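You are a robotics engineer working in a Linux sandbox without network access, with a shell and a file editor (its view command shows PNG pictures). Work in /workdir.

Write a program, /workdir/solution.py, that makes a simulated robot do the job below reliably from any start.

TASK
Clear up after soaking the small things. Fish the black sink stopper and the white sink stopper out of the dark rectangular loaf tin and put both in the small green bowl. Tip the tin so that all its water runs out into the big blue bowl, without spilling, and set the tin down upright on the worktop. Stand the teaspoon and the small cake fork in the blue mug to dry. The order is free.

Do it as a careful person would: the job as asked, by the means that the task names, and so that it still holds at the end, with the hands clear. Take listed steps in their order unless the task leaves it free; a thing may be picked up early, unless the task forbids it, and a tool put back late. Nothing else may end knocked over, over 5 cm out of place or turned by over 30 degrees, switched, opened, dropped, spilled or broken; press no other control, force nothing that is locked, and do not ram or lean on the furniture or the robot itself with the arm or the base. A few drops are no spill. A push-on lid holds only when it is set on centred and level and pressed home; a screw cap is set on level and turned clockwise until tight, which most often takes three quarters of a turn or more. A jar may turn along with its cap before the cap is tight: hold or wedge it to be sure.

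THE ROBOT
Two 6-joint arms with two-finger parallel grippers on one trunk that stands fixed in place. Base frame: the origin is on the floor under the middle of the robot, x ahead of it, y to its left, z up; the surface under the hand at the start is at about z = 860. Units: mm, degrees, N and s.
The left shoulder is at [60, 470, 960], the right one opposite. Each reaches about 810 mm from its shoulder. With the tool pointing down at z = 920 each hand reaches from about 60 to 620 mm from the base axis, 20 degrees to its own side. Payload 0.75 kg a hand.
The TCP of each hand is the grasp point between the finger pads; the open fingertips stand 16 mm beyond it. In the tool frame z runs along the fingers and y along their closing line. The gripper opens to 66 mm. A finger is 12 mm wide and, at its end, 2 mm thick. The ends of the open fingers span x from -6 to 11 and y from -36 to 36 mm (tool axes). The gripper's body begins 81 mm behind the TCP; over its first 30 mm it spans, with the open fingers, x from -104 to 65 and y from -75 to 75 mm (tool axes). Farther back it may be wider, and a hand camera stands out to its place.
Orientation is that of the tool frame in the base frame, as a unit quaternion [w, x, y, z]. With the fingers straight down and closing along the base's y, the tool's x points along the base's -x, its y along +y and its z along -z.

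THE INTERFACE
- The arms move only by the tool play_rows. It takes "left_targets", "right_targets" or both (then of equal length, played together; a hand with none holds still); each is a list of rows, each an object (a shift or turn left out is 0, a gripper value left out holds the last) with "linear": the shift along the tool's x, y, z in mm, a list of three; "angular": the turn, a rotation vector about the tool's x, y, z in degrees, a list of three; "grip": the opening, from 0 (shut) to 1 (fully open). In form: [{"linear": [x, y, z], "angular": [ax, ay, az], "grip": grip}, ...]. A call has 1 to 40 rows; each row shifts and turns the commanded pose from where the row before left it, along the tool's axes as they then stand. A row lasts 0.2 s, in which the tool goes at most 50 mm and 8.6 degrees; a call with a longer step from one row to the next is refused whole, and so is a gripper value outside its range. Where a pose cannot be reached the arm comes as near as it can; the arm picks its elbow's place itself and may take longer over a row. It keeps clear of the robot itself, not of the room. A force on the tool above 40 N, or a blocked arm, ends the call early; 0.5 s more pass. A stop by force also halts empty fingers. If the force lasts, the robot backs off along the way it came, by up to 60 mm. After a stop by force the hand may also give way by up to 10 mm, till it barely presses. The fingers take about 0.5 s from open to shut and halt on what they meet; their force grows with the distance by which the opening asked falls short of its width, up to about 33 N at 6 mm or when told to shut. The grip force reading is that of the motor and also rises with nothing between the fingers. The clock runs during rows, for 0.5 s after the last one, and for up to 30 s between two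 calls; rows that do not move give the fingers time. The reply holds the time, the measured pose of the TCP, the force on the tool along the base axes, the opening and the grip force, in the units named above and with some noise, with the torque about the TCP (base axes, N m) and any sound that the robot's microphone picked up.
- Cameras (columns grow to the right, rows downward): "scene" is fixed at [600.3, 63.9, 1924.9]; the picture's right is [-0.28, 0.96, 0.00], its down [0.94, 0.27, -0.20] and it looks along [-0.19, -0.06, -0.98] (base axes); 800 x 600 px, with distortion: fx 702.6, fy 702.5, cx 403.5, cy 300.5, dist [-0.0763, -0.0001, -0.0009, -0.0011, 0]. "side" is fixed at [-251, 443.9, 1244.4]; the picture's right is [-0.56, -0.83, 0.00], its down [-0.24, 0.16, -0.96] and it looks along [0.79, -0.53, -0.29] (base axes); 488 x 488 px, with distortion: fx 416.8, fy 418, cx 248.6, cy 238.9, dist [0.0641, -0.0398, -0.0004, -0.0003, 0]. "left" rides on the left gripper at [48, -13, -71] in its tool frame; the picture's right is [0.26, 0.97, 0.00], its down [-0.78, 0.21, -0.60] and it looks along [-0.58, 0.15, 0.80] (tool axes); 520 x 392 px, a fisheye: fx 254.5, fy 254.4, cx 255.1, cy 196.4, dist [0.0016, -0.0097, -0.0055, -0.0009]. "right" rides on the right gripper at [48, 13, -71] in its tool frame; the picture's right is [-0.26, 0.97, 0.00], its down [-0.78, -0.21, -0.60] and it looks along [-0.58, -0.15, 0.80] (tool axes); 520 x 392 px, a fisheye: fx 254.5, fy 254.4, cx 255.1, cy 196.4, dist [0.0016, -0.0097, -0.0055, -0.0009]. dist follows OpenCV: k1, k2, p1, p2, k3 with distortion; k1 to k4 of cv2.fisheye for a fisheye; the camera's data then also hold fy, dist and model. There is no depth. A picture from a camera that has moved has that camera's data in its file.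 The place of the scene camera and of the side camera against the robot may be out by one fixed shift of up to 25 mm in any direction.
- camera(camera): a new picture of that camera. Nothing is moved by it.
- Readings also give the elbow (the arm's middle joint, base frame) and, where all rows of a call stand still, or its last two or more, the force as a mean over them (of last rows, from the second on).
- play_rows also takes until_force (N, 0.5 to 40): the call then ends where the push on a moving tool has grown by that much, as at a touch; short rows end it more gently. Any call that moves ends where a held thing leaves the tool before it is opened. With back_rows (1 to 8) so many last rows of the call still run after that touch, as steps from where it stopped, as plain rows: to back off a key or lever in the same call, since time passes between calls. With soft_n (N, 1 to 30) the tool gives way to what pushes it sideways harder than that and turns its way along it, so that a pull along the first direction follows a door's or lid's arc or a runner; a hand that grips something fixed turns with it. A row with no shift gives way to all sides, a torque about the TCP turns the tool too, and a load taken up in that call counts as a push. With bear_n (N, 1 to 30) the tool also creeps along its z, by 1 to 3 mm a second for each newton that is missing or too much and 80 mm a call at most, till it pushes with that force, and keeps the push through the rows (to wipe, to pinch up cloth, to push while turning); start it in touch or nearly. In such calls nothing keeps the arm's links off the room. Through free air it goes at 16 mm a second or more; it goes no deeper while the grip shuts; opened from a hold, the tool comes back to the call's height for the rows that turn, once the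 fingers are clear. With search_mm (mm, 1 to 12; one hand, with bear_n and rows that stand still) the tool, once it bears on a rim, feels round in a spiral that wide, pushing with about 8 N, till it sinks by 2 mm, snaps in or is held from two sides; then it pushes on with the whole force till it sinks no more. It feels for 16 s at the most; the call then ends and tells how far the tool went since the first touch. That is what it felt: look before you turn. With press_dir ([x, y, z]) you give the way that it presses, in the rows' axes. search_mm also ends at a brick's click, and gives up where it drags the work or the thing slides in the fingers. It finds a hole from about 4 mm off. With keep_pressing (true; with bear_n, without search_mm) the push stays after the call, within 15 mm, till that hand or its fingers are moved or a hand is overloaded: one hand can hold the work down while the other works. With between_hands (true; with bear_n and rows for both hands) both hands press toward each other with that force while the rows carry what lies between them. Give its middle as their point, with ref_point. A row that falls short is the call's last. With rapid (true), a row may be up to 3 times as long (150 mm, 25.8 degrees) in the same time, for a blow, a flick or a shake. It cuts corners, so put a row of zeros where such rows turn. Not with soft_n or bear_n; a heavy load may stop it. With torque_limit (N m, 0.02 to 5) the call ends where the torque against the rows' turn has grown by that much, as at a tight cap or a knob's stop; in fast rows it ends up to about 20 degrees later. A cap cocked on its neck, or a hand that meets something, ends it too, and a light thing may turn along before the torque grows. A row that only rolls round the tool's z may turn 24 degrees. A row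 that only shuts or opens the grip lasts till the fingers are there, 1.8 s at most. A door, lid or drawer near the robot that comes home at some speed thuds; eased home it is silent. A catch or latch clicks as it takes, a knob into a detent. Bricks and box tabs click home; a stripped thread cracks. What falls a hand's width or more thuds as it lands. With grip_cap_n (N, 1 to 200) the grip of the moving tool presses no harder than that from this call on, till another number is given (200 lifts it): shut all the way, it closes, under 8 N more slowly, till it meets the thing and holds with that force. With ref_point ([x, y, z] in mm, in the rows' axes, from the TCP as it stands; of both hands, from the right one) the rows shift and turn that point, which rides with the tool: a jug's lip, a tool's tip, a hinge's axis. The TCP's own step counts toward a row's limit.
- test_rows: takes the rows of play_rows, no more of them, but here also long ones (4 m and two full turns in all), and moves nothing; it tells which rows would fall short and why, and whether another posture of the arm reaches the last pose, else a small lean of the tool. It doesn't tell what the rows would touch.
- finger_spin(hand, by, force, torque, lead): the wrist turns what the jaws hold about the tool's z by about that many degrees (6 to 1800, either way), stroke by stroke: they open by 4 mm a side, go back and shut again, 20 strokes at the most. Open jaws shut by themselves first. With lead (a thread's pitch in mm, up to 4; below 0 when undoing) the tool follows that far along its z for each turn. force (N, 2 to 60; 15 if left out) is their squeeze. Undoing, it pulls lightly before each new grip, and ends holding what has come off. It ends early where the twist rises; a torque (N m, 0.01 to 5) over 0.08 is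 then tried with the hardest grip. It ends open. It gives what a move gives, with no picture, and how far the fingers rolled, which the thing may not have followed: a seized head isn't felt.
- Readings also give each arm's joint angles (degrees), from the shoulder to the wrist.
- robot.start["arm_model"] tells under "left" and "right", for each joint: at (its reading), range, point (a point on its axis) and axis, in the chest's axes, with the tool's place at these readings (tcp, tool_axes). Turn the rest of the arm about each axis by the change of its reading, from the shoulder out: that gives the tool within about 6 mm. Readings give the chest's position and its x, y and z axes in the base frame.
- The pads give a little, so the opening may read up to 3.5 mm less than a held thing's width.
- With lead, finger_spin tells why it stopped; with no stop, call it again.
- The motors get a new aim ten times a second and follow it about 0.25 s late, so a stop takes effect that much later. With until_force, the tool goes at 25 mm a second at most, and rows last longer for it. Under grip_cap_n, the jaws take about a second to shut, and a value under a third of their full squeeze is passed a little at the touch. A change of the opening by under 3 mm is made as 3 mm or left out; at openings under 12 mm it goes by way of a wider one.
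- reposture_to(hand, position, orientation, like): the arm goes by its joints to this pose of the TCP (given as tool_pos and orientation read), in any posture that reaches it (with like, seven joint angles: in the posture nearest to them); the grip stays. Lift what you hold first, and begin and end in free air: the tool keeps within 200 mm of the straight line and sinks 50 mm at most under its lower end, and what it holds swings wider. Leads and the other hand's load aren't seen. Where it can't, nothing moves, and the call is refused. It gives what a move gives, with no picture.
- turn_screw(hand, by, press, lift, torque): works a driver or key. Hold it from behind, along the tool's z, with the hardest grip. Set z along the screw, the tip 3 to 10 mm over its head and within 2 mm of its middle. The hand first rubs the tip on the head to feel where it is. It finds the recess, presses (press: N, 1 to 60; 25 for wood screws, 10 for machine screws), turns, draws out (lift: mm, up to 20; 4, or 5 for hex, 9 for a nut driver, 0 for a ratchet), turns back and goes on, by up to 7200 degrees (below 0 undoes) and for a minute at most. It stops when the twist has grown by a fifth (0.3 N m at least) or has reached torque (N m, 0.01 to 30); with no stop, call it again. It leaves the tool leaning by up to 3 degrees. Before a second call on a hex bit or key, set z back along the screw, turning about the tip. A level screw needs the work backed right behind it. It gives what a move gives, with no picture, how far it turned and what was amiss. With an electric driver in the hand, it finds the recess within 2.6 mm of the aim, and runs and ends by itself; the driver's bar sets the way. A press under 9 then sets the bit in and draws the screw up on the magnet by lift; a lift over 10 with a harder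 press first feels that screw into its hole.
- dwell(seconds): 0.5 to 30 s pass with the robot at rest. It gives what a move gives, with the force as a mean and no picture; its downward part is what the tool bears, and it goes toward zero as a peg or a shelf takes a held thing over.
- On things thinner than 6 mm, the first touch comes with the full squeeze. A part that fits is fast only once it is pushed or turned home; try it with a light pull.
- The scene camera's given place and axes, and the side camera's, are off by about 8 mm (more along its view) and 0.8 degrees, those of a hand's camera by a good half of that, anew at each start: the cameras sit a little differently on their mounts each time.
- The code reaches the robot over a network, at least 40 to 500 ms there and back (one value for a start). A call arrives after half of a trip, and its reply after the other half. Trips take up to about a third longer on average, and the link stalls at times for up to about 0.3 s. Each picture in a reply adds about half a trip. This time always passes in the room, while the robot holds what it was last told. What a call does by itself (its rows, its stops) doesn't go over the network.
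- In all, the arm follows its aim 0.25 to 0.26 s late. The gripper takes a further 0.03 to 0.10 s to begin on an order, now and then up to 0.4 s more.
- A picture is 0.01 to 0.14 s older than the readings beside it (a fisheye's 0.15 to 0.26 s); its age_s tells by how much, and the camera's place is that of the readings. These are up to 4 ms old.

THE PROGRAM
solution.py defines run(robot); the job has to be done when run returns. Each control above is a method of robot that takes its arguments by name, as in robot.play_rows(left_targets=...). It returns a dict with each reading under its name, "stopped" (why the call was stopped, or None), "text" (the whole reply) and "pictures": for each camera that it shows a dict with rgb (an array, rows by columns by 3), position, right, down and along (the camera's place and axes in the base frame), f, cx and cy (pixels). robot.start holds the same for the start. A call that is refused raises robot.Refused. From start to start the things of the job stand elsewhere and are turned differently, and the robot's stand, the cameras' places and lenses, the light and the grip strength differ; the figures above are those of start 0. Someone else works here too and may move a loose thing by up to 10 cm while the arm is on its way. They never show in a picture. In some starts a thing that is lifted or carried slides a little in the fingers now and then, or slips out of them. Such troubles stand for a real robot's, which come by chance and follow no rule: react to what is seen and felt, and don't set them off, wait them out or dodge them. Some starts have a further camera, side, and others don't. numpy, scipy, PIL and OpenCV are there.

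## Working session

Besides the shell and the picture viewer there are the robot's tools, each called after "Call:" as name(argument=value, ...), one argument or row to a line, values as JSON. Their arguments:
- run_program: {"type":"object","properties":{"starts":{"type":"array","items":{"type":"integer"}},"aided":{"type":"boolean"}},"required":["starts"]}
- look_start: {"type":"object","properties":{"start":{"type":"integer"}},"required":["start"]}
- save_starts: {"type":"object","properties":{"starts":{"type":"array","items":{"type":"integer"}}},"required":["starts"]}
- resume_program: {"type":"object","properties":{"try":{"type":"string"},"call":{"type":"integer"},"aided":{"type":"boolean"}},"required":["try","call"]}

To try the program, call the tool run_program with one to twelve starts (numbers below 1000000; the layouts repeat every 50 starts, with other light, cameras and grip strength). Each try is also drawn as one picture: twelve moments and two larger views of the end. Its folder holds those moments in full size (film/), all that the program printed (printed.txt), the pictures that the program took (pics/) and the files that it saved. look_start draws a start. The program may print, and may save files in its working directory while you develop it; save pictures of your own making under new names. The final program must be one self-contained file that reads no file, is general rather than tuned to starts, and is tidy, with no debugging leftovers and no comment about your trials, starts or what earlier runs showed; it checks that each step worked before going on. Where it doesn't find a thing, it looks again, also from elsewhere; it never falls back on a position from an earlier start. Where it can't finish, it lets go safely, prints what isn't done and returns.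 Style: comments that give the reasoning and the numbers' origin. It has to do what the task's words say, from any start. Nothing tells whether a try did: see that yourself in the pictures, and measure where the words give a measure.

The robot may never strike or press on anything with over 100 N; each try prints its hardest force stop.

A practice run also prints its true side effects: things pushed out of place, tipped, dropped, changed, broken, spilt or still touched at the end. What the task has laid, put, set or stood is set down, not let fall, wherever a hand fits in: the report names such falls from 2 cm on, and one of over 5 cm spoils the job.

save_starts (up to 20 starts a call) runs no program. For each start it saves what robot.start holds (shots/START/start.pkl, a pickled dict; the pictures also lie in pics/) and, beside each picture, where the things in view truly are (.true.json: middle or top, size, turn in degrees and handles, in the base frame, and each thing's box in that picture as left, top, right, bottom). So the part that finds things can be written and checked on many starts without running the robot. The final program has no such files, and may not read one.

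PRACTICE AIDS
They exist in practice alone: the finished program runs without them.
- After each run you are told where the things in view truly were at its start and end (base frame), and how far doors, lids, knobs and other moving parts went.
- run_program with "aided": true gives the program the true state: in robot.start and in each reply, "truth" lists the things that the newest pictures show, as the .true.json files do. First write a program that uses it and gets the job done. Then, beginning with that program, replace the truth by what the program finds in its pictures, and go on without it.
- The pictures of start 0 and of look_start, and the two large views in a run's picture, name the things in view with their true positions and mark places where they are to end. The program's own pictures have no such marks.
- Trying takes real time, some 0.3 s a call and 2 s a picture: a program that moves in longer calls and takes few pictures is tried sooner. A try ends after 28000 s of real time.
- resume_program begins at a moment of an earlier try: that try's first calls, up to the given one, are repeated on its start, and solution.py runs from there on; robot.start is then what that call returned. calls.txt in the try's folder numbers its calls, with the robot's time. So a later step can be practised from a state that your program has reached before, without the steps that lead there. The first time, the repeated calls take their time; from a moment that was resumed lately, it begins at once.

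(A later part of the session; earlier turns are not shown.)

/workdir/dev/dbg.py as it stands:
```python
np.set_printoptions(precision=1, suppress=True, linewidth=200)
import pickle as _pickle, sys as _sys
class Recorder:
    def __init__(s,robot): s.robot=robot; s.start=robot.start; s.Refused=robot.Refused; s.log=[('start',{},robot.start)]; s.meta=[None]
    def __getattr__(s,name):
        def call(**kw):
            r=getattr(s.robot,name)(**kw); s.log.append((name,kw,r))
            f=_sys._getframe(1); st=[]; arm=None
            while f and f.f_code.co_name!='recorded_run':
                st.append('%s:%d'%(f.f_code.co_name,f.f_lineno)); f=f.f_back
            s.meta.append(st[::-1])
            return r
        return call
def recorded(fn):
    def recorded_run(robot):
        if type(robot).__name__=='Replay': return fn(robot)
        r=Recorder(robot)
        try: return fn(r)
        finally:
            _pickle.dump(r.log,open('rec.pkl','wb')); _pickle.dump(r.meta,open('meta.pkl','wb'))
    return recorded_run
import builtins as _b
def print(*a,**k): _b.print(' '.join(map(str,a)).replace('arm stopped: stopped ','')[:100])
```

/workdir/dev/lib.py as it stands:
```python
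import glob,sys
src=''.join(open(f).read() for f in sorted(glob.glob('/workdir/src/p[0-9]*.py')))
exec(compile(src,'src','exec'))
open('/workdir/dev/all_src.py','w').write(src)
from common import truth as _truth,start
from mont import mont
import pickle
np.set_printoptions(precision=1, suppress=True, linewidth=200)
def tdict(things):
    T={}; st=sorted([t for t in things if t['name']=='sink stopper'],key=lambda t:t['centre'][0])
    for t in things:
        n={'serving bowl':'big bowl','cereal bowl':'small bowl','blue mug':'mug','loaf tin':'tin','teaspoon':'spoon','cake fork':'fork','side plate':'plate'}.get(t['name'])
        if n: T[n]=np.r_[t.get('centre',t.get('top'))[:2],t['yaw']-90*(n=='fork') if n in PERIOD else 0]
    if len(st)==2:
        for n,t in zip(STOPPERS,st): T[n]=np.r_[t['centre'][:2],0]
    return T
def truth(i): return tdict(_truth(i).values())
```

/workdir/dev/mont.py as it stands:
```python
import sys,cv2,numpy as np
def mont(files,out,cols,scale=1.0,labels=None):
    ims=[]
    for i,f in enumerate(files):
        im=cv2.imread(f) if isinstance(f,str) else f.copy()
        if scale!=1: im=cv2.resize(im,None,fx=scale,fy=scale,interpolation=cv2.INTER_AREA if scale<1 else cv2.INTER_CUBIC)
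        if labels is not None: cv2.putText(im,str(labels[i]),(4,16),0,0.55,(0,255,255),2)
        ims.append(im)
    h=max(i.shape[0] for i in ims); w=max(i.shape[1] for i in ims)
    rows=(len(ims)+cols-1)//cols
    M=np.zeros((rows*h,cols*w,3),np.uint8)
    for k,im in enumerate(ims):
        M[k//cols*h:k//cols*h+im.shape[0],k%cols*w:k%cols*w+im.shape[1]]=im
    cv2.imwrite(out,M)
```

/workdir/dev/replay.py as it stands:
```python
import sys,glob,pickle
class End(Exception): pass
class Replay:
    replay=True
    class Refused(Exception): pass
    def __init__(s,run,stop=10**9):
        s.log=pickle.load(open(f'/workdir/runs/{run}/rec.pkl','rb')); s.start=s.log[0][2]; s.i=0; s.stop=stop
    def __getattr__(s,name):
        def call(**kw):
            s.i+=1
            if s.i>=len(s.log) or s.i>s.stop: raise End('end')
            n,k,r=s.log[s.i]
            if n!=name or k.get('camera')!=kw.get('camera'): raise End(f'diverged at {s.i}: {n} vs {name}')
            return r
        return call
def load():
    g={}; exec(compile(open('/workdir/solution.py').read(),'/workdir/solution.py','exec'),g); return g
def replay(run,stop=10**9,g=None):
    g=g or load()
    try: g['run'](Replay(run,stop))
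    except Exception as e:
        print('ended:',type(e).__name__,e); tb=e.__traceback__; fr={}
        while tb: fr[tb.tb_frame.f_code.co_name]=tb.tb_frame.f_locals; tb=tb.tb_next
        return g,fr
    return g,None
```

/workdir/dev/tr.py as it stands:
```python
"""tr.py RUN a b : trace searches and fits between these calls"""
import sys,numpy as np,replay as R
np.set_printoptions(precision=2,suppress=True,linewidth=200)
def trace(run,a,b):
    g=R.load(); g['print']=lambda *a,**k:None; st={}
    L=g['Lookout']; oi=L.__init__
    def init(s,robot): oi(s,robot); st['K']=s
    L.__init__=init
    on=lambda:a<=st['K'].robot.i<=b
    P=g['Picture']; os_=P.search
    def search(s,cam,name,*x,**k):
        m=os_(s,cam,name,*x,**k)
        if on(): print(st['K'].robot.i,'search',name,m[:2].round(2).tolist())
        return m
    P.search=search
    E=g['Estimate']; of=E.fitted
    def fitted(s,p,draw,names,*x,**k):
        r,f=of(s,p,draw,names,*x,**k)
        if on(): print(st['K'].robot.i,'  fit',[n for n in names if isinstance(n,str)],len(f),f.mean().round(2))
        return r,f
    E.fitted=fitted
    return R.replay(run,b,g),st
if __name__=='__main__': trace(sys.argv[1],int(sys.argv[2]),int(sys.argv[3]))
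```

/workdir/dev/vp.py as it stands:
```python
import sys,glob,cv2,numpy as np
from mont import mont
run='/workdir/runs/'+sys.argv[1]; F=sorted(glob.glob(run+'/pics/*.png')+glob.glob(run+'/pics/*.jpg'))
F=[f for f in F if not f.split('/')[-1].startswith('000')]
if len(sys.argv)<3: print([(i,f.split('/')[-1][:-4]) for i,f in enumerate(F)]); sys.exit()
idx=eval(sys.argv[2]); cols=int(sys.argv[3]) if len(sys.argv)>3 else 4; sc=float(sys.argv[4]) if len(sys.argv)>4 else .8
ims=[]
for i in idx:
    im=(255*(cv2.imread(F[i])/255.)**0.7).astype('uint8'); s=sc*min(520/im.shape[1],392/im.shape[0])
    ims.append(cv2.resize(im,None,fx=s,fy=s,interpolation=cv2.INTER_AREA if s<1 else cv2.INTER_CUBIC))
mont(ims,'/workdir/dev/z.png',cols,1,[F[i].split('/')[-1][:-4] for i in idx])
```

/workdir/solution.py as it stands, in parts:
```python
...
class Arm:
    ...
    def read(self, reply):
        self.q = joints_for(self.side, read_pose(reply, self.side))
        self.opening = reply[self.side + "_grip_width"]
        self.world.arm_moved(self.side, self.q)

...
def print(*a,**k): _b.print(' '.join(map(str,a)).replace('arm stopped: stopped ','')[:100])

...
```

View /workdir/dev/z.png

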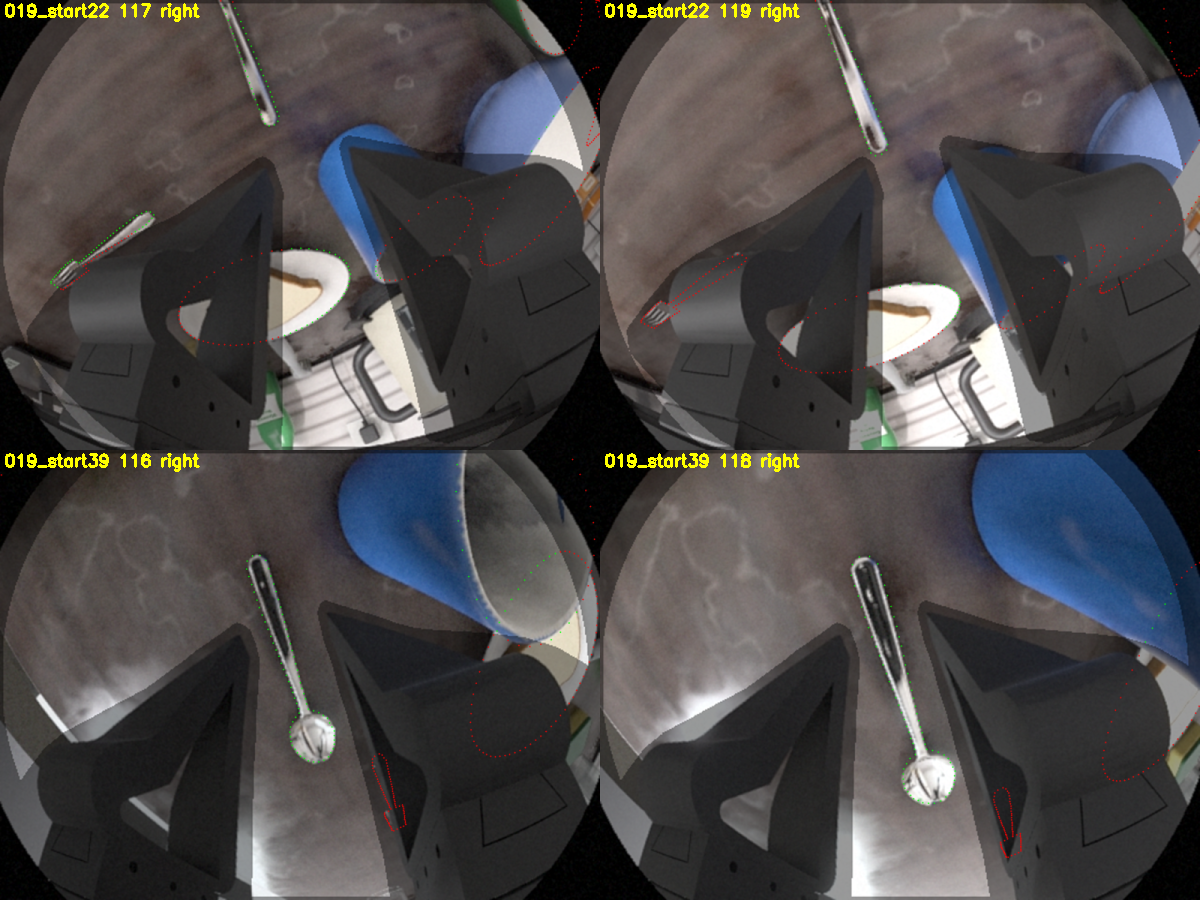

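```bash
cd /workdir/dev; python calls.py 019_start5 140 156 teaspoon x | cut -c1-170; python vp.py 019_start5 | tr ',' '\n' | grep -B1 -E "'1(4[4-9]|5[0-9])_" | tr -d '\n'
```

```text
140 right [ 445 -141  867] y-82 t0
141 attempt:1255>stand_cut>close_in>glide t278 n8 [434,-105,926] lag [1,-1,-1,-1,0,0] q [47,36,61,-8,83,129] w 30.0 F [-9,-9,0] [ 445 -141  867] y-82 t0 
142 right [ 445 -141  867] y-82 t0
143 attempt:1255>stand_cut>close_in>glide t281 n7 [434,-105,893] lag [2,0,2,0,-1,0] q [47,38,65,-8,78,130] w 30.0 F [2,3,6] [ 445 -141  867] y-82 t0 
144 right [ 445 -141  867] y-82 t0
145 attempt:1255>stand_cut>touch_dow>glide t284 n7 [434,-106,878] lag [2,0,6,0,-1,0] q [47,39,66,-8,77,131] w 30.0 F [-2,-2,9] [ 445 -141  867] y-82 t0 
146 attempt:1255>stand_cut>touch_dow t285 n1 [434,-106,879] lag [0,0,0,0,0,0] q [47,39,66,-8,77,131] w 30.0 F [-10,-10,2] [ 445 -141  867] y-82 t0 
147 attempt:1255>stand_cut>take_hold>grip t286 n2 [434,-107,878] lag [0,0,0,0,0,0] q [47,39,66,-8,77,131] w 6.9 F [-10,-10,1] [ 443 -142  867] y-83 t2 
148 attempt:1255>stand_cut>bring>rise>glide t290 n13 [400,-136,1040] lag [3,4,-18,-2,1,0] q [48,27,55,-8,101,127] w 6.9 F [19,20,7] [ 409 -172 1030] y-84 t4 
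149 attempt:1255>stand_cut>bring>swing t298 n39 [565,-92,1096] lag [5,4,-25,-2,1,0] q [48,26,69,-61,45,-105] w 6.9 F [15,18,3] [ 565  -79 1063] y169 t80 
150 right [ 565  -79 1063] y169 t80
151 scene [ 565  -79 1063] y169 t80
152 attempt:1255>stand_cut>bring>close_in>glide t301 n7 [563,-94,1069] lag [2,2,-12,-1,1,0] q [48,26,75,-68,42,-96] w 6.9 F [10,11,2] [ 564  -79 1036] y165 t81 
153 right [ 564  -79 1036] y165 t81
154 scene [ 564  -79 1036] y165 t81
155 attempt:1255>stand_cut>bring>close_in>glide t304 n8 [561,-99,1031] lag [0,1,3,0,0,0] q [48,27,82,-79,40,-80] w 0.0 F [-3,-4,-2] [617 -98 867] y153 t13 stopped in row 
156 withdraw:1004>park>rise>glide t307 n7 [563,-94,1084] lag [3,3,-20,-1,1,0] q [48,25,73,-66,43,-98] w 0.0 F [1,-2,-9] [617 -98 867] y153 t13 
 (57 '144_left') (58 '145_scene') (59 '155_scene') (60 '156_scene') (61 '158_right')
```

```bash
cd /workdir/dev; python - <<'E'
s=open('replay.py').read()
s=s.replace("""            n,k,r=s.log[s.i]
""","""            while name!='camera' and s.log[s.i][0]=='camera': print('skip',s.i); s.i+=1
            n,k,r=s.log[s.i]
            if name=='camera' and k.get('camera')!=kw['camera']:
                print('reuse at',s.i); j=s.i
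                while s.log[j][0]=='camera' and s.log[j][1]['camera']!=kw['camera']: j+=1
                if s.log[j][0]=='camera': s.i=j; return s.log[j][2]
                s.i-=1; return [x[2] for x in s.log[:s.i+1] if x[0]=='camera' and x[1]['camera']==kw['camera']][-1]
""")
open('replay.py','w').write(s)
E
python tr.py 019_start5 138 154 | cut -c1-130; python calls.py 019_start5 120 139 teaspoon x | cut -c1-100; cat ../runs/019_start5/calls.txt | sed -n '142,156p' | tr '\n' ' '; diff ../runs/019_start5/solution.py ../solution.py | head
```

```text
138   fit ['fork', 'mug', 'plate'] 129 0.51
138   fit ['fork'] 66 0.59
138 search spoon [[0.97, 450.53, -169.0, 280.0]]
138   fit ['spoon'] 77 0.97
140   fit ['mug'] 13 0.46
140 search spoon [[0.94, 452.05, -170.89, 280.0], [0.7, 442.05, -134.89, 104.0]]
140   fit ['spoon'] 77 0.92
142 search spoon [[0.97, 453.91, -169.27, 280.0], [0.65, 473.91, -163.27, 92.0]]
142   fit ['spoon'] 77 0.87
144 search spoon [[0.97, 455.67, -168.9, 280.0], [0.53, 447.67, -128.9, 104.0]]
144   fit ['spoon'] 77 0.73
reuse at 150
151 search tin [[0.94, 588.0, 298.0, 0.0], [0.83, 318.0, -72.0, 92.0]]
151 search big bowl [[0.87, 652.0, 80.0, 0.0]]
151 search small bowl [[0.96, 458.0, 78.0, 0.0]]
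151 search mug [[0.84, 566.0, -112.0, 0.0], [0.78, 300.0, -20.0, 0.0]]
151 search plate [[1.0, 730.0, -248.0, 0.0]]
151   fit ['scene', 'big bowl', 'mug', 'plate', 'small bowl', 'tin'] 325 0.96
151 search black stopper [[0.82, 478.0, 92.0, 0.0], [0.66, 682.0, 272.0, 0.0]]
151 search white stopper [[0.87, 444.0, 64.0, 0.0], [0.8, 346.0, -354.0, 0.0]]
151 search spoon [[0.86, 556.0, -322.0, 272.0], [0.84, 608.0, 236.0, 4.0]]
151 search fork [[0.93, 556.0, -326.0, 272.0], [0.86, 528.0, 232.0, 180.0]]
151   fit ['scene', 'fork', 'spoon'] 130 0.92
reuse at 152
151 search tin [[0.94, 588.0, 298.0, 0.0], [0.82, 318.0, -72.0, 92.0]]
151 search big bowl [[0.88, 652.0, 80.0, 0.0]]
151 search small bowl [[0.96, 458.0, 78.0, 0.0]]
151 search mug [[0.84, 566.0, -112.0, 0.0], [0.78, 300.0, -20.0, 0.0]]
151 search plate [[1.0, 730.0, -248.0, 0.0]]
151   fit ['scene', 'big bowl', 'mug', 'plate', 'small bowl', 'tin'] 325 0.96
151 search black stopper [[0.82, 478.0, 92.0, 0.0], [0.67, 682.0, 272.0, 0.0]]
151 search white stopper [[0.87, 444.0, 64.0, 0.0], [0.8, 346.0, -354.0, 0.0]]
151 search spoon [[0.86, 556.0, -322.0, 272.0], [0.84, 608.0, 236.0, 4.0]]
151 search fork [[0.93, 556.0, -326.0, 272.0], [0.86, 528.0, 232.0, 180.0]]
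151   fit ['scene', 'fork', 'spoon'] 130 0.91
reuse at 152
151 search tin [[0.94, 588.0, 298.0, 0.0], [0.82, 318.0, -72.0, 92.0]]
151 search big bowl [[0.88, 652.0, 80.0, 0.0]]
151 search small bowl [[0.96, 458.0, 78.0, 0.0]]
151 search mug [[0.84, 566.0, -112.0, 0.0], [0.78, 300.0, -20.0, 0.0]]
151 search plate [[1.0, 730.0, -248.0, 0.0]]
151   fit ['scene', 'big bowl', 'mug', 'plate', 'small bowl', 'tin'] 325 0.96
151 search black stopper [[0.82, 478.0, 92.0, 0.0], [0.67, 682.0, 272.0, 0.0]]
151 search white stopper [[0.87, 444.0, 64.0, 0.0], [0.8, 346.0, -354.0, 0.0]]
151 search spoon [[0.86, 556.0, -322.0, 272.0], [0.84, 608.0, 236.0, 4.0]]
151 search fork [[0.94, 556.0, -326.0, 272.0], [0.86, 528.0, 232.0, 180.0]]
151   fit ['scene', 'fork', 'spoon'] 130 0.91
reuse at 152
151 search tin [[0.94, 588.0, 298.0, 0.0], [0.82, 318.0, -72.0, 92.0]]
151 search big bowl [[0.88, 652.0, 80.0, 0.0]]
151 search small bowl [[0.96, 458.0, 78.0, 0.0]]
151 search mug [[0.84, 566.0, -112.0, 0.0], [0.78, 300.0, -20.0, 0.0]]
151 search plate [[1.0, 730.0, -248.0, 0.0]]
151   fit ['scene', 'big bowl', 'mug', 'plate', 'small bowl', 'tin'] 325 0.96
151 search black stopper [[0.82, 478.0, 92.0, 0.0], [0.67, 682.0, 272.0, 0.0]]
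151 search white stopper [[0.87, 444.0, 64.0, 0.0], [0.8, 346.0, -354.0, 0.0]]
151 search spoon [[0.86, 556.0, -322.0, 272.0], [0.84, 608.0, 236.0, 4.0]]
151 search fork [[0.94, 556.0, -326.0, 272.0], [0.86, 528.0, 232.0, 180.0]]
151   fit ['scene', 'fork', 'spoon'] 130 0.91
reuse at 152
151 search tin [[0.94, 588.0, 298.0, 0.0], [0.82, 318.0, -72.0, 92.0]]
151 search big bowl [[0.88, 652.0, 80.0, 0.0]]
151 search small bowl [[0.96, 458.0, 78.0, 0.0]]
151 search mug [[0.84, 566.0, -112.0, 0.0], [0.78, 300.0, -20.0, 0.0]]
151 search plate [[1.0, 730.0, -248.0, 0.0]]
151   fit ['scene', 'big bowl', 'mug', 'plate', 'small bowl', 'tin'] 325 0.96
151 search black stopper [[0.82, 478.0, 92.0, 0.0], [0.67, 682.0, 272.0, 0.0]]
151 search white stopper [[0.87, 444.0, 64.0, 0.0], [0.8, 346.0, -354.0, 0.0]]
151 search spoon [[0.86, 556.0, -322.0, 272.0], [0.84, 608.0, 236.0, 4.0]]
151 search fork [[0.94, 556.0, -326.0, 272.0], [0.86, 528.0, 232.0, 180.0]]
151   fit ['scene', 'fork', 'spoon'] 130 0.91
reuse at 152
151 search tin [[0.94, 588.0, 298.0, 0.0], [0.82, 318.0, -72.0, 92.0]]
151 search big bowl [[0.88, 652.0, 80.0, 0.0]]
151 search small bowl [[0.96, 458.0, 78.0, 0.0]]
151 search mug [[0.84, 566.0, -112.0, 0.0], [0.78, 300.0, -20.0, 0.0]]
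151 search plate [[1.0, 730.0, -248.0, 0.0]]
151   fit ['scene', 'big bowl', 'mug', 'plate', 'small bowl', 'tin'] 325 0.96
151 search black stopper [[0.82, 478.0, 92.0, 0.0], [0.67, 682.0, 272.0, 0.0]]
151 search white stopper [[0.87, 444.0, 64.0, 0.0], [0.8, 346.0, -354.0, 0.0]]
151 search spoon [[0.86, 556.0, -322.0, 272.0], [0.84, 608.0, 236.0, 4.0]]
151 search fork [[0.94, 556.0, -326.0, 272.0], [0.86, 528.0, 232.0, 180.0]]
151   fit ['scene', 'fork', 'spoon'] 130 0.9
reuse at 152
151 search tin [[0.94, 588.0, 298.0, 0.0], [0.82, 318.0, -72.0, 92.0]]
151 search big bowl [[0.88, 652.0, 80.0, 0.0]]
151 search small bowl [[0.96, 458.0, 78.0, 0.0]]
151 search mug [[0.84, 566.0, -112.0, 0.0], [0.78, 300.0, -20.0, 0.0]]
151 search plate [[1.0, 730.0, -248.0, 0.0]]
151   fit ['scene', 'big bowl', 'mug', 'plate', 'small bowl', 'tin'] 325 0.96
151 search black stopper [[0.82, 478.0, 92.0, 0.0], [0.67, 682.0, 272.0, 0.0]]
151 search white stopper [[0.87, 444.0, 64.0, 0.0], [0.8, 346.0, -354.0, 0.0]]
151 search spoon [[0.86, 556.0, -322.0, 272.0], [0.84, 608.0, 236.0, 4.0]]
151 search fork [[0.94, 556.0, -326.0, 272.0], [0.86, 528.0, 232.0, 180.0]]
151   fit ['scene', 'fork', 'spoon'] 130 0.91
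reuse at 152
151 search tin [[0.94, 588.0, 298.0, 0.0], [0.82, 318.0, -72.0, 92.0]]
151 search big bowl [[0.88, 652.0, 80.0, 0.0]]
151 search small bowl [[0.96, 458.0, 78.0, 0.0]]
151 search mug [[0.84, 566.0, -112.0, 0.0], [0.78, 300.0, -20.0, 0.0]]
151 search plate [[1.0, 730.0, -248.0, 0.0]]
151   fit ['scene', 'big bowl', 'mug', 'plate', 'small bowl', 'tin'] 325 0.96
151 search black stopper [[0.82, 478.0, 92.0, 0.0], [0.67, 682.0, 272.0, 0.0]]
151 search white stopper [[0.87, 444.0, 64.0, 0.0], [0.78, 342.0, -30.0, 0.0]]
151 search spoon [[0.85, 556.0, -322.0, 272.0], [0.84, 608.0, 236.0, 4.0]]
151 search fork [[0.94, 556.0, -326.0, 272.0], [0.86, 528.0, 232.0, 180.0]]
151   fit ['scene', 'fork', 'spoon'] 130 0.9
reuse at 152
151 search tin [[0.94, 588.0, 298.0, 0.0], [0.82, 318.0, -72.0, 92.0]]
151 search big bowl [[0.88, 652.0, 80.0, 0.0]]
151 search small bowl [[0.96, 458.0, 78.0, 0.0]]
151 search mug [[0.84, 566.0, -112.0, 0.0], [0.78, 300.0, -20.0, 0.0]]
151 search plate [[1.0, 730.0, -248.0, 0.0]]
151   fit ['scene', 'big bowl', 'mug', 'plate', 'small bowl', 'tin'] 325 0.96
151 search black stopper [[0.82, 478.0, 92.0, 0.0], [0.66, 682.0, 272.0, 0.0]]
151 search white stopper [[0.87, 444.0, 64.0, 0.0], [0.78, 342.0, -30.0, 0.0]]
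151 search spoon [[0.86, 556.0, -322.0, 272.0], [0.84, 608.0, 236.0, 4.0]]
151 search fork [[0.94, 556.0, -326.0, 272.0], [0.86, 528.0, 232.0, 180.0]]
151   fit ['scene', 'fork', 'spoon'] 130 0.91
reuse at 152
151 search tin [[0.94, 588.0, 298.0, 0.0], [0.82, 318.0, -72.0, 92.0]]
151 search big bowl [[0.88, 652.0, 80.0, 0.0]]
151 search small bowl [[0.96, 458.0, 78.0, 0.0]]
151 search mug [[0.84, 566.0, -112.0, 0.0], [0.78, 300.0, -20.0, 0.0]]
151 search plate [[1.0, 730.0, -248.0, 0.0]]
151   fit ['scene', 'big bowl', 'mug', 'plate', 'small bowl', 'tin'] 325 0.96
151 search black stopper [[0.82, 478.0, 92.0, 0.0], [0.66, 682.0, 272.0, 0.0]]
151 search white stopper [[0.87, 444.0, 64.0, 0.0], [0.78, 342.0, -30.0, 0.0]]
151 search spoon [[0.86, 556.0, -322.0, 272.0], [0.84, 608.0, 236.0, 4.0]]
151 search fork [[0.94, 556.0, -326.0, 272.0], [0.86, 528.0, 232.0, 180.0]]
151   fit ['scene', 'fork', 'spoon'] 130 0.9
reuse at 152
151 search tin [[0.94, 588.0, 298.0, 0.0], [0.82, 318.0, -72.0, 92.0]]
151 search big bowl [[0.87, 652.0, 80.0, 0.0]]
151 search small bowl [[0.96, 458.0, 78.0, 0.0]]
151 search mug [[0.84, 566.0, -112.0, 0.0], [0.78, 300.0, -20.0, 0.0]]
151 search plate [[1.0, 730.0, -248.0, 0.0]]
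151   fit ['scene', 'big bowl', 'mug', 'plate', 'small bowl', 'tin'] 325 0.96
151 search black stopper [[0.82, 478.0, 92.0, 0.0], [0.67, 682.0, 272.0, 0.0]]
151 search white stopper [[0.87, 444.0, 64.0, 0.0], [0.78, 342.0, -30.0, 0.0]]
151 search spoon [[0.86, 556.0, -322.0, 272.0], [0.84, 608.0, 236.0, 4.0]]
151 search fork [[0.94, 556.0, -326.0, 272.0], [0.86, 528.0, 232.0, 180.0]]
151   fit ['scene', 'fork', 'spoon'] 130 0.9
120 attempt:1255>empty_tin>pour_out>glide t227 n16 [489,56,1113] lag [2,5,-6,0,1,1] q [32,32,47,41,7
121 attempt:1255>empty_tin>pour_out>glide t230 n12 [486,92,1039] lag [4,1,-26,2,3,0] q [37,29,56,13,
122 attempt:1255>empty_tin>pour_out>glide t235 n21 [573,344,1035] lag [1,2,-25,0,3,0] q [11,15,79,9,
123 left [ 445 -141  867] y-82 t0
124 scene [ 445 -141  867] y-82 t0
125 attempt:1255>empty_tin>set_tin_d>glide t238 n7 [575,345,1005] lag [-1,3,-6,0,1,0] q [11,15,86,9,
126 attempt:1255>empty_tin>set_tin_d>glide t240 n10 [575,342,942] lag [-2,2,-5,0,1,0] q [11,19,91,11
127 attempt:1255>empty_tin>set_tin_d>glide t243 n8 [576,341,917] lag [-1,0,-1,0,0,-1] q [11,22,93,12
128 attempt:1255>empty_tin>set_tin_d>glide t246 n10 [576,341,894] lag [0,-2,3,-1,0,0] q [11,23,95,13
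129 attempt:1255>empty_tin>set_tin_d>let_go>grip t247 n2 [577,341,894] lag [1,-2,3,-1,0,0] q [11,24,
130 attempt:1255>empty_tin>set_tin_d>glide t249 n8 [542,359,952] lag [1,-1,-12,-1,2,0] q [10,13,99,1
131 attempt:1257>withdraw>park>rise>glide t252 n9 [541,363,1058] lag [2,0,-17,-1,2,0] q [9,9,84,10,6
132 attempt:1257>withdraw>park>swing t255 n13 [249,563,1148] lag [4,7,-5,-1,0,0] q [-27,-24,97,0,110
133 scene [ 445 -141  867] y-82 t0
134 scene [ 445 -141  867] y-82 t0
135 attempt:1255>stand_cut>size_up>swing t270 n18 [419,-118,1051] lag [1,-4,-2,-1,0,0] q [44,20,65,2
136 right [ 445 -141  867] y-82 t0
137 attempt:1255>stand_cut>size_up>swing t272 n5 [424,-140,1051] lag [0,0,-4,-1,0,0] q [40,21,63,6,8
138 right [ 445 -141  867] y-82 t0
139 attempt:1255>stand_cut>close_in>glide t276 n11 [427,-108,966] lag [-1,-2,-3,0,0,0] q [48,34,59,-
142 278.7 s camera 143 281.1 s play_rows 144 281.4 s camera 145 283.8 s play_rows 146 284.8 s play_rows 147 286.2 s play_rows 148 289.6 s play_rows 149 298.2 s play_rows 150 298.4 s camera 151 298.8 s camera 152 301.2 s play_rows 153 301.4 s camera 154 301.7 s camera 155 304.5 s play_rows 156 306.6 s play_rows 
```

```bash
cd /workdir; wc -l src/*; cat dev/build.sh; cat src/p01* src/p02*
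```

```text
  125 src/p01_geometry.py
  104 src/p02_shapes.py
  118 src/p03_vision.py
  235 src/p04_world.py
  199 src/p05_arm.py
  232 src/p06_looking.py
   43 src/p07_stoppers.py
  131 src/p08_tin.py
   50 src/p09_cutlery.py
   45 src/p10_main.py
 1282 total
#!/bin/bash
# build.sh extra.py : library parts 1..N plus an experiment
cd /workdir; cat src/p[0-9]*.py ${1:+dev/dbg.py dev/$1} > solution.py; [ -n "$1" ] && echo "run=recorded(run)" >> solution.py; python -m py_compile solution.py && wc -l solution.py
import copy
import itertools

import cv2
import numpy as np
from scipy.spatial.transform import Rotation

# ---------------------------------------------------------------------------------------------
# Poses: 4 x 4 matrices in mm and degrees. All helpers also take stacks of them.
# ---------------------------------------------------------------------------------------------


def shift(x=0.0, y=0.0, z=0.0):
    v = np.stack(np.broadcast_arrays(x, y, z), -1)
    pose = np.tile(np.eye(4), v.shape[:-1] + (1, 1))
    pose[..., :3, 3] = v
    return pose


def turn(x=0.0, y=0.0, z=0.0):
    """The rotation with this rotation vector."""
    v = np.stack(np.broadcast_arrays(x, y, z), -1)
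    pose = np.tile(np.eye(4), v.shape[:-1] + (1, 1))
    pose[..., :3, :3] = Rotation.from_rotvec(v.reshape(-1, 3), degrees=True).as_matrix().reshape(
        v.shape[:-1] + (3, 3))
    return pose


def inverse(pose):
    return np.linalg.inv(pose)


def origin(pose):
    return pose[..., :3, 3]


def moved_to(pose, point):
    """The same orientation at another place."""
    return shift(*np.moveaxis(point - origin(pose), -1, 0)) @ pose


def apply(pose, points):
    return points @ np.swapaxes(pose[..., :3, :3], -1, -2) + pose[..., None, :3, 3]


def rotation_vector(pose):
    return Rotation.from_matrix(pose[..., :3, :3]).as_rotvec(degrees=True)


def nudged(pose, change):
    """Shifted by change[:3] and turned about its own origin by change[3:], in the outer axes."""
    return moved_to(turn(*change[3:]) @ pose, origin(pose) + change[:3])


def difference(pose, other):
    """The change for which nudged(other, change) is pose."""
    return np.r_[origin(pose) - origin(other), rotation_vector(pose @ inverse(other))]


def length(v):
    return np.linalg.norm(v, axis=-1)


def unit(v):
    return v / (length(v)[..., None] + 1e-12)


def bearing(v):
    return np.degrees(np.arctan2(v[..., 1], v[..., 0]))


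def wrapped(angle):
    return (angle + 180.0) % 360.0 - 180.0


def pointing(heading, lean=0.0, roll=0.0):
    """Tool down, its fingers swung by lean toward heading. At roll 0 the camera looks that way."""
    return turn(z=heading) @ turn(y=180.0 - lean) @ turn(z=roll)


# ---------------------------------------------------------------------------------------------
# The arms' kinematics, in closed form from the figures in robot.start["arm_model"].
# ---------------------------------------------------------------------------------------------

SHOULDER = {"left": np.array([60.0, 470.0, 960.0]), "right": np.array([60.0, -470.0, 960.0])}
MIRROR = {"left": -1.0, "right": 1.0}
UPPER_ARM, FOREARM, HAND = 305.94, 300.0, 200.0
UPPER_ARM_CRANK = 11.31
# The joints' ranges, cut off short of where the elbow (at 11) and the wrist (at 0) are singular.
JOINT_LOW = np.array([-175.0, -104.0, 20.0, -175.0, 8.0, -175.0])
JOINT_HIGH = np.array([175.0, 70.0, 178.0, 175.0, 126.0, 175.0])


def links(side, q):
    """Elbow, wrist and tool pose at these joint angles."""
    q, s = np.moveaxis(q, -1, 0), MIRROR[side]
    elbow = (shift(*SHOULDER[side]) @ turn(z=s * q[0]) @ turn(y=q[1] + UPPER_ARM_CRANK)
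             @ shift(z=UPPER_ARM))
    wrist = elbow @ turn(y=q[2] - 90.0 - UPPER_ARM_CRANK) @ shift(x=FOREARM)
    tool = wrist @ turn(x=s * q[3]) @ turn(y=q[4] + 90.0) @ turn(z=s * q[5]) @ shift(z=HAND)
    return elbow, wrist, tool


def forward(side, q):
    return links(side, q)[2]


def joints_for(side, tool):
    """Joint angles (elbow up) for a tool pose. For one out of reach the elbow is straight."""
    s = MIRROR[side]
    wrist = origin(tool) - HAND * tool[..., :3, 2] - SHOULDER[side]
    span = length(wrist)
    d = np.clip(span, 50.0, UPPER_ARM + FOREARM - 1e-6)
    rise = np.degrees(np.arcsin(wrist[..., 2] / span))
    upper = np.degrees(np.arccos((UPPER_ARM**2 + d**2 - FOREARM**2) / (2 * UPPER_ARM * d)))
    slope = np.degrees(np.arccos((FOREARM**2 + d**2 - UPPER_ARM**2) / (2 * FOREARM * d))) - rise
    pitch = 90.0 - rise - upper - UPPER_ARM_CRANK
    w = turn(y=-slope) @ turn(z=-bearing(wrist)) @ tool
    q = [s * bearing(wrist), pitch, slope + 90.0 - pitch,
         s * np.degrees(np.arctan2(w[..., 1, 2], -w[..., 2, 2])),
         np.degrees(np.arccos(np.clip(w[..., 0, 2], -1, 1))),
         s * np.degrees(np.arctan2(w[..., 0, 1], -w[..., 0, 0]))]
    return np.stack(q, -1)


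# ---------------------------------------------------------------------------------------------
# The things: their sizes as measured, and the edges by which they are recognised.
# ---------------------------------------------------------------------------------------------

WORKTOP = 860.0
TIN_HALF = np.array([125.0, 65.0])  # over the flange
TIN_TOP, TIN_FLOOR = 930.0, 864.0
KNOB_TOP = 890.0
SMALL_BOWL_FLOOR = 871.0
MUG_FLOOR = 867.0
CUTLERY_HALF = 70.0
STOPPERS = ("black stopper", "white stopper")
CUTLERY = ("spoon", "fork")
# Where each thing belongs; of the tin, its water.
HOME = {**dict.fromkeys(STOPPERS, "small bowl"), "tin": "big bowl", **dict.fromkeys(CUTLERY, "mug")}
# Radius and top of the round vessels. The plate is only a landmark and an obstacle.
ROUND = {"big bowl": (124.0, 959.6), "small bowl": (74.0, 927.4), "mug": (38.6, 954.7),
         "plate": (100.2, 879.8)}
# As obstacles: half sizes and corner radius of the rim, its height, and how far the inner wall
# lies within the rim's outer edge, as a polynomial of the share of the depth (None: solid).
VESSELS = {"tin": (TIN_HALF - 17.6, 17.6, TIN_TOP, [12, 8]),
           "big bowl": (0, 124.0, 960.0, [75, 5, 4]),
           "small bowl": (0, 74.0, 928.0, [50, 5, 4]),
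           "mug": (0, 40.0, 955.0, None),
           "plate": (0, 100.0, 895.0, None)}
BESIDE_TIN = {name: shape for name, shape in VESSELS.items() if name != "tin"}
# The mug's handle, and cutlery that stands in it, may be on any side of it.
MUG_HANDLE = {"mug": (0, 77.0, 945.0, None)}
STANDING_CUTLERY = {"mug": (0, 56.0, 1000.0, None)}


def edge(corners, spacing):
    """Points and tangents along a line whose left side, seen from above, is the brighter one."""
    corners = np.asarray(corners, float)
    run = np.r_[0.0, np.cumsum(length(np.diff(corners, axis=0)))]
    at = (np.arange(round(run[-1] / spacing)) + 0.5) * run[-1] / round(run[-1] / spacing)
    points = [np.stack([np.interp(at + d, run, c) for c in corners.T], -1) for d in (-0.5, 0.5)]
    return np.stack([(points[0] + points[1]) / 2, unit(points[1] - points[0])], 1)


def arc(radius, z, first=0.0, last=360.0, centre=(0.0, 0.0)):
    a = np.radians(np.linspace(first, last, 91))
    return np.c_[centre[0] + radius * np.cos(a), centre[1] + radius * np.sin(a), z + 0 * a]


def tin_flange():
    x, y = TIN_HALF - 17.6  # the corners' radius
    corners = [arc(17.6, 928.5, 90 * k, 90 * k + 90, c)
               for k, c in enumerate([(x, y), (-x, y), (-x, -y), (x, -y)])]
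    return np.concatenate(corners + [corners[0][:1]])


def mirrored(profile):
    """The closed outline of a piece of cutlery from (x, half width, z), head toward +x."""
    profile = np.array(profile, float)
    return np.concatenate([profile * [1, -1, 1], profile[::-1], profile[:1] * [1, -1, 1]])


SPOON_PROFILE = [(-70, 2.5, 864), (-66, 5, 865), (-45, 5, 868), (0, 3, 870), (22, 2.6, 869),
                 (26, 7, 868), (33, 12, 868), (46, 14.5, 868), (59, 12, 868), (67, 7, 868),
                 (70, 2, 868)]
FORK_PROFILE = [(-69, 3.5, 863), (-58, 6, 863), (-30, 5.2, 863), (22, 2.6, 863), (23, 10, 863),
                (37, 10, 863), (60, 8.5, 864), (69, 8, 865)]
OUTLINE = {name: edge(arc(radius, top), 5 + radius / 25) for name, (radius, top) in ROUND.items()}
OUTLINE.update({
    "tin": edge(tin_flange(), 8),
    "black stopper": np.r_[edge(arc(23.8, 870)[::-1], 5), edge(arc(7.5, KNOB_TOP - 1), 5)],
    "white stopper": edge(arc(23.8, 870), 5),
    "spoon": edge(mirrored(SPOON_PROFILE), 4),
    "fork": edge(mirrored(FORK_PROFILE), 4),
})
# The turn after which a thing looks the same again.
PERIOD = {"tin": 180, "spoon": 360, "fork": 360}

# One finger's silhouette as the hand camera sees it: tool x, y beyond the pad, tool z.
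FINGER_OUTLINE = np.array([
    (14.97, 16.7, -20), (12.61, 11.43, -8), (10.11, 6.61, 4), (7.87, 0.4, 16.54),
    (-1.87, 0, 15.46), (-6.17, 1.17, 4), (-11.17, 2.54, -10), (-16.69, 4.08, -25),
    (-22.67, 5.69, -42)])
# All that a finger may cover in its camera's picture, in the same terms.
FINGER_COVER = np.array([
    (10, -1, 19), (-4, -1, 18), (-28, 4, -52), (-28, 4, -70), (-20, 45, -70), (22, 45, -62),
    (23, 34, -42), (16, 17, -20), (10, -1, 19)], float)


def both_fingers(outline, opening):
    """The line on either finger, run so that the camera sees the room on its left."""
    line = outline + [0, opening / 2, 0]
    return line[::-1], line * [1, -1, 1]


def hand_balls(opening):
    """The hand as balls (x, y, z, radius) in its tool frame: either finger, and the rest."""
    finger = np.array([(3, 1, 13, 4), (2, 3, 3, 8), (1, 7, -15, 13), (0, 13, -45, 20),
                       (-12, 15, -62, 15), (12, 15, -62, 15)], float)
    finger[:, 1] += opening / 2
    # Within the box that the robot's description gives, the body is a cross: the fingers' rail,
    # 44 mm wide, and across it a bracket on one side and the camera on the other.
    rail = [(x, y, z, 9) for x in (-17, 17) for y in np.linspace(-70, 70, 9) for z in (-86, -102)]
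    bracket = [(x, y, -96, 16) for x in (-89, -65, -40) for y in (-12, 12)]
    camera, wrist = [(48, -13, -76, 20), (48, 13, -76, 20)], [(0, 0, -150, 55), (0, 0, -200, 50)]
    return finger, finger * [1, -1, 1, 1], np.array(rail + bracket + camera + wrist, float)
```

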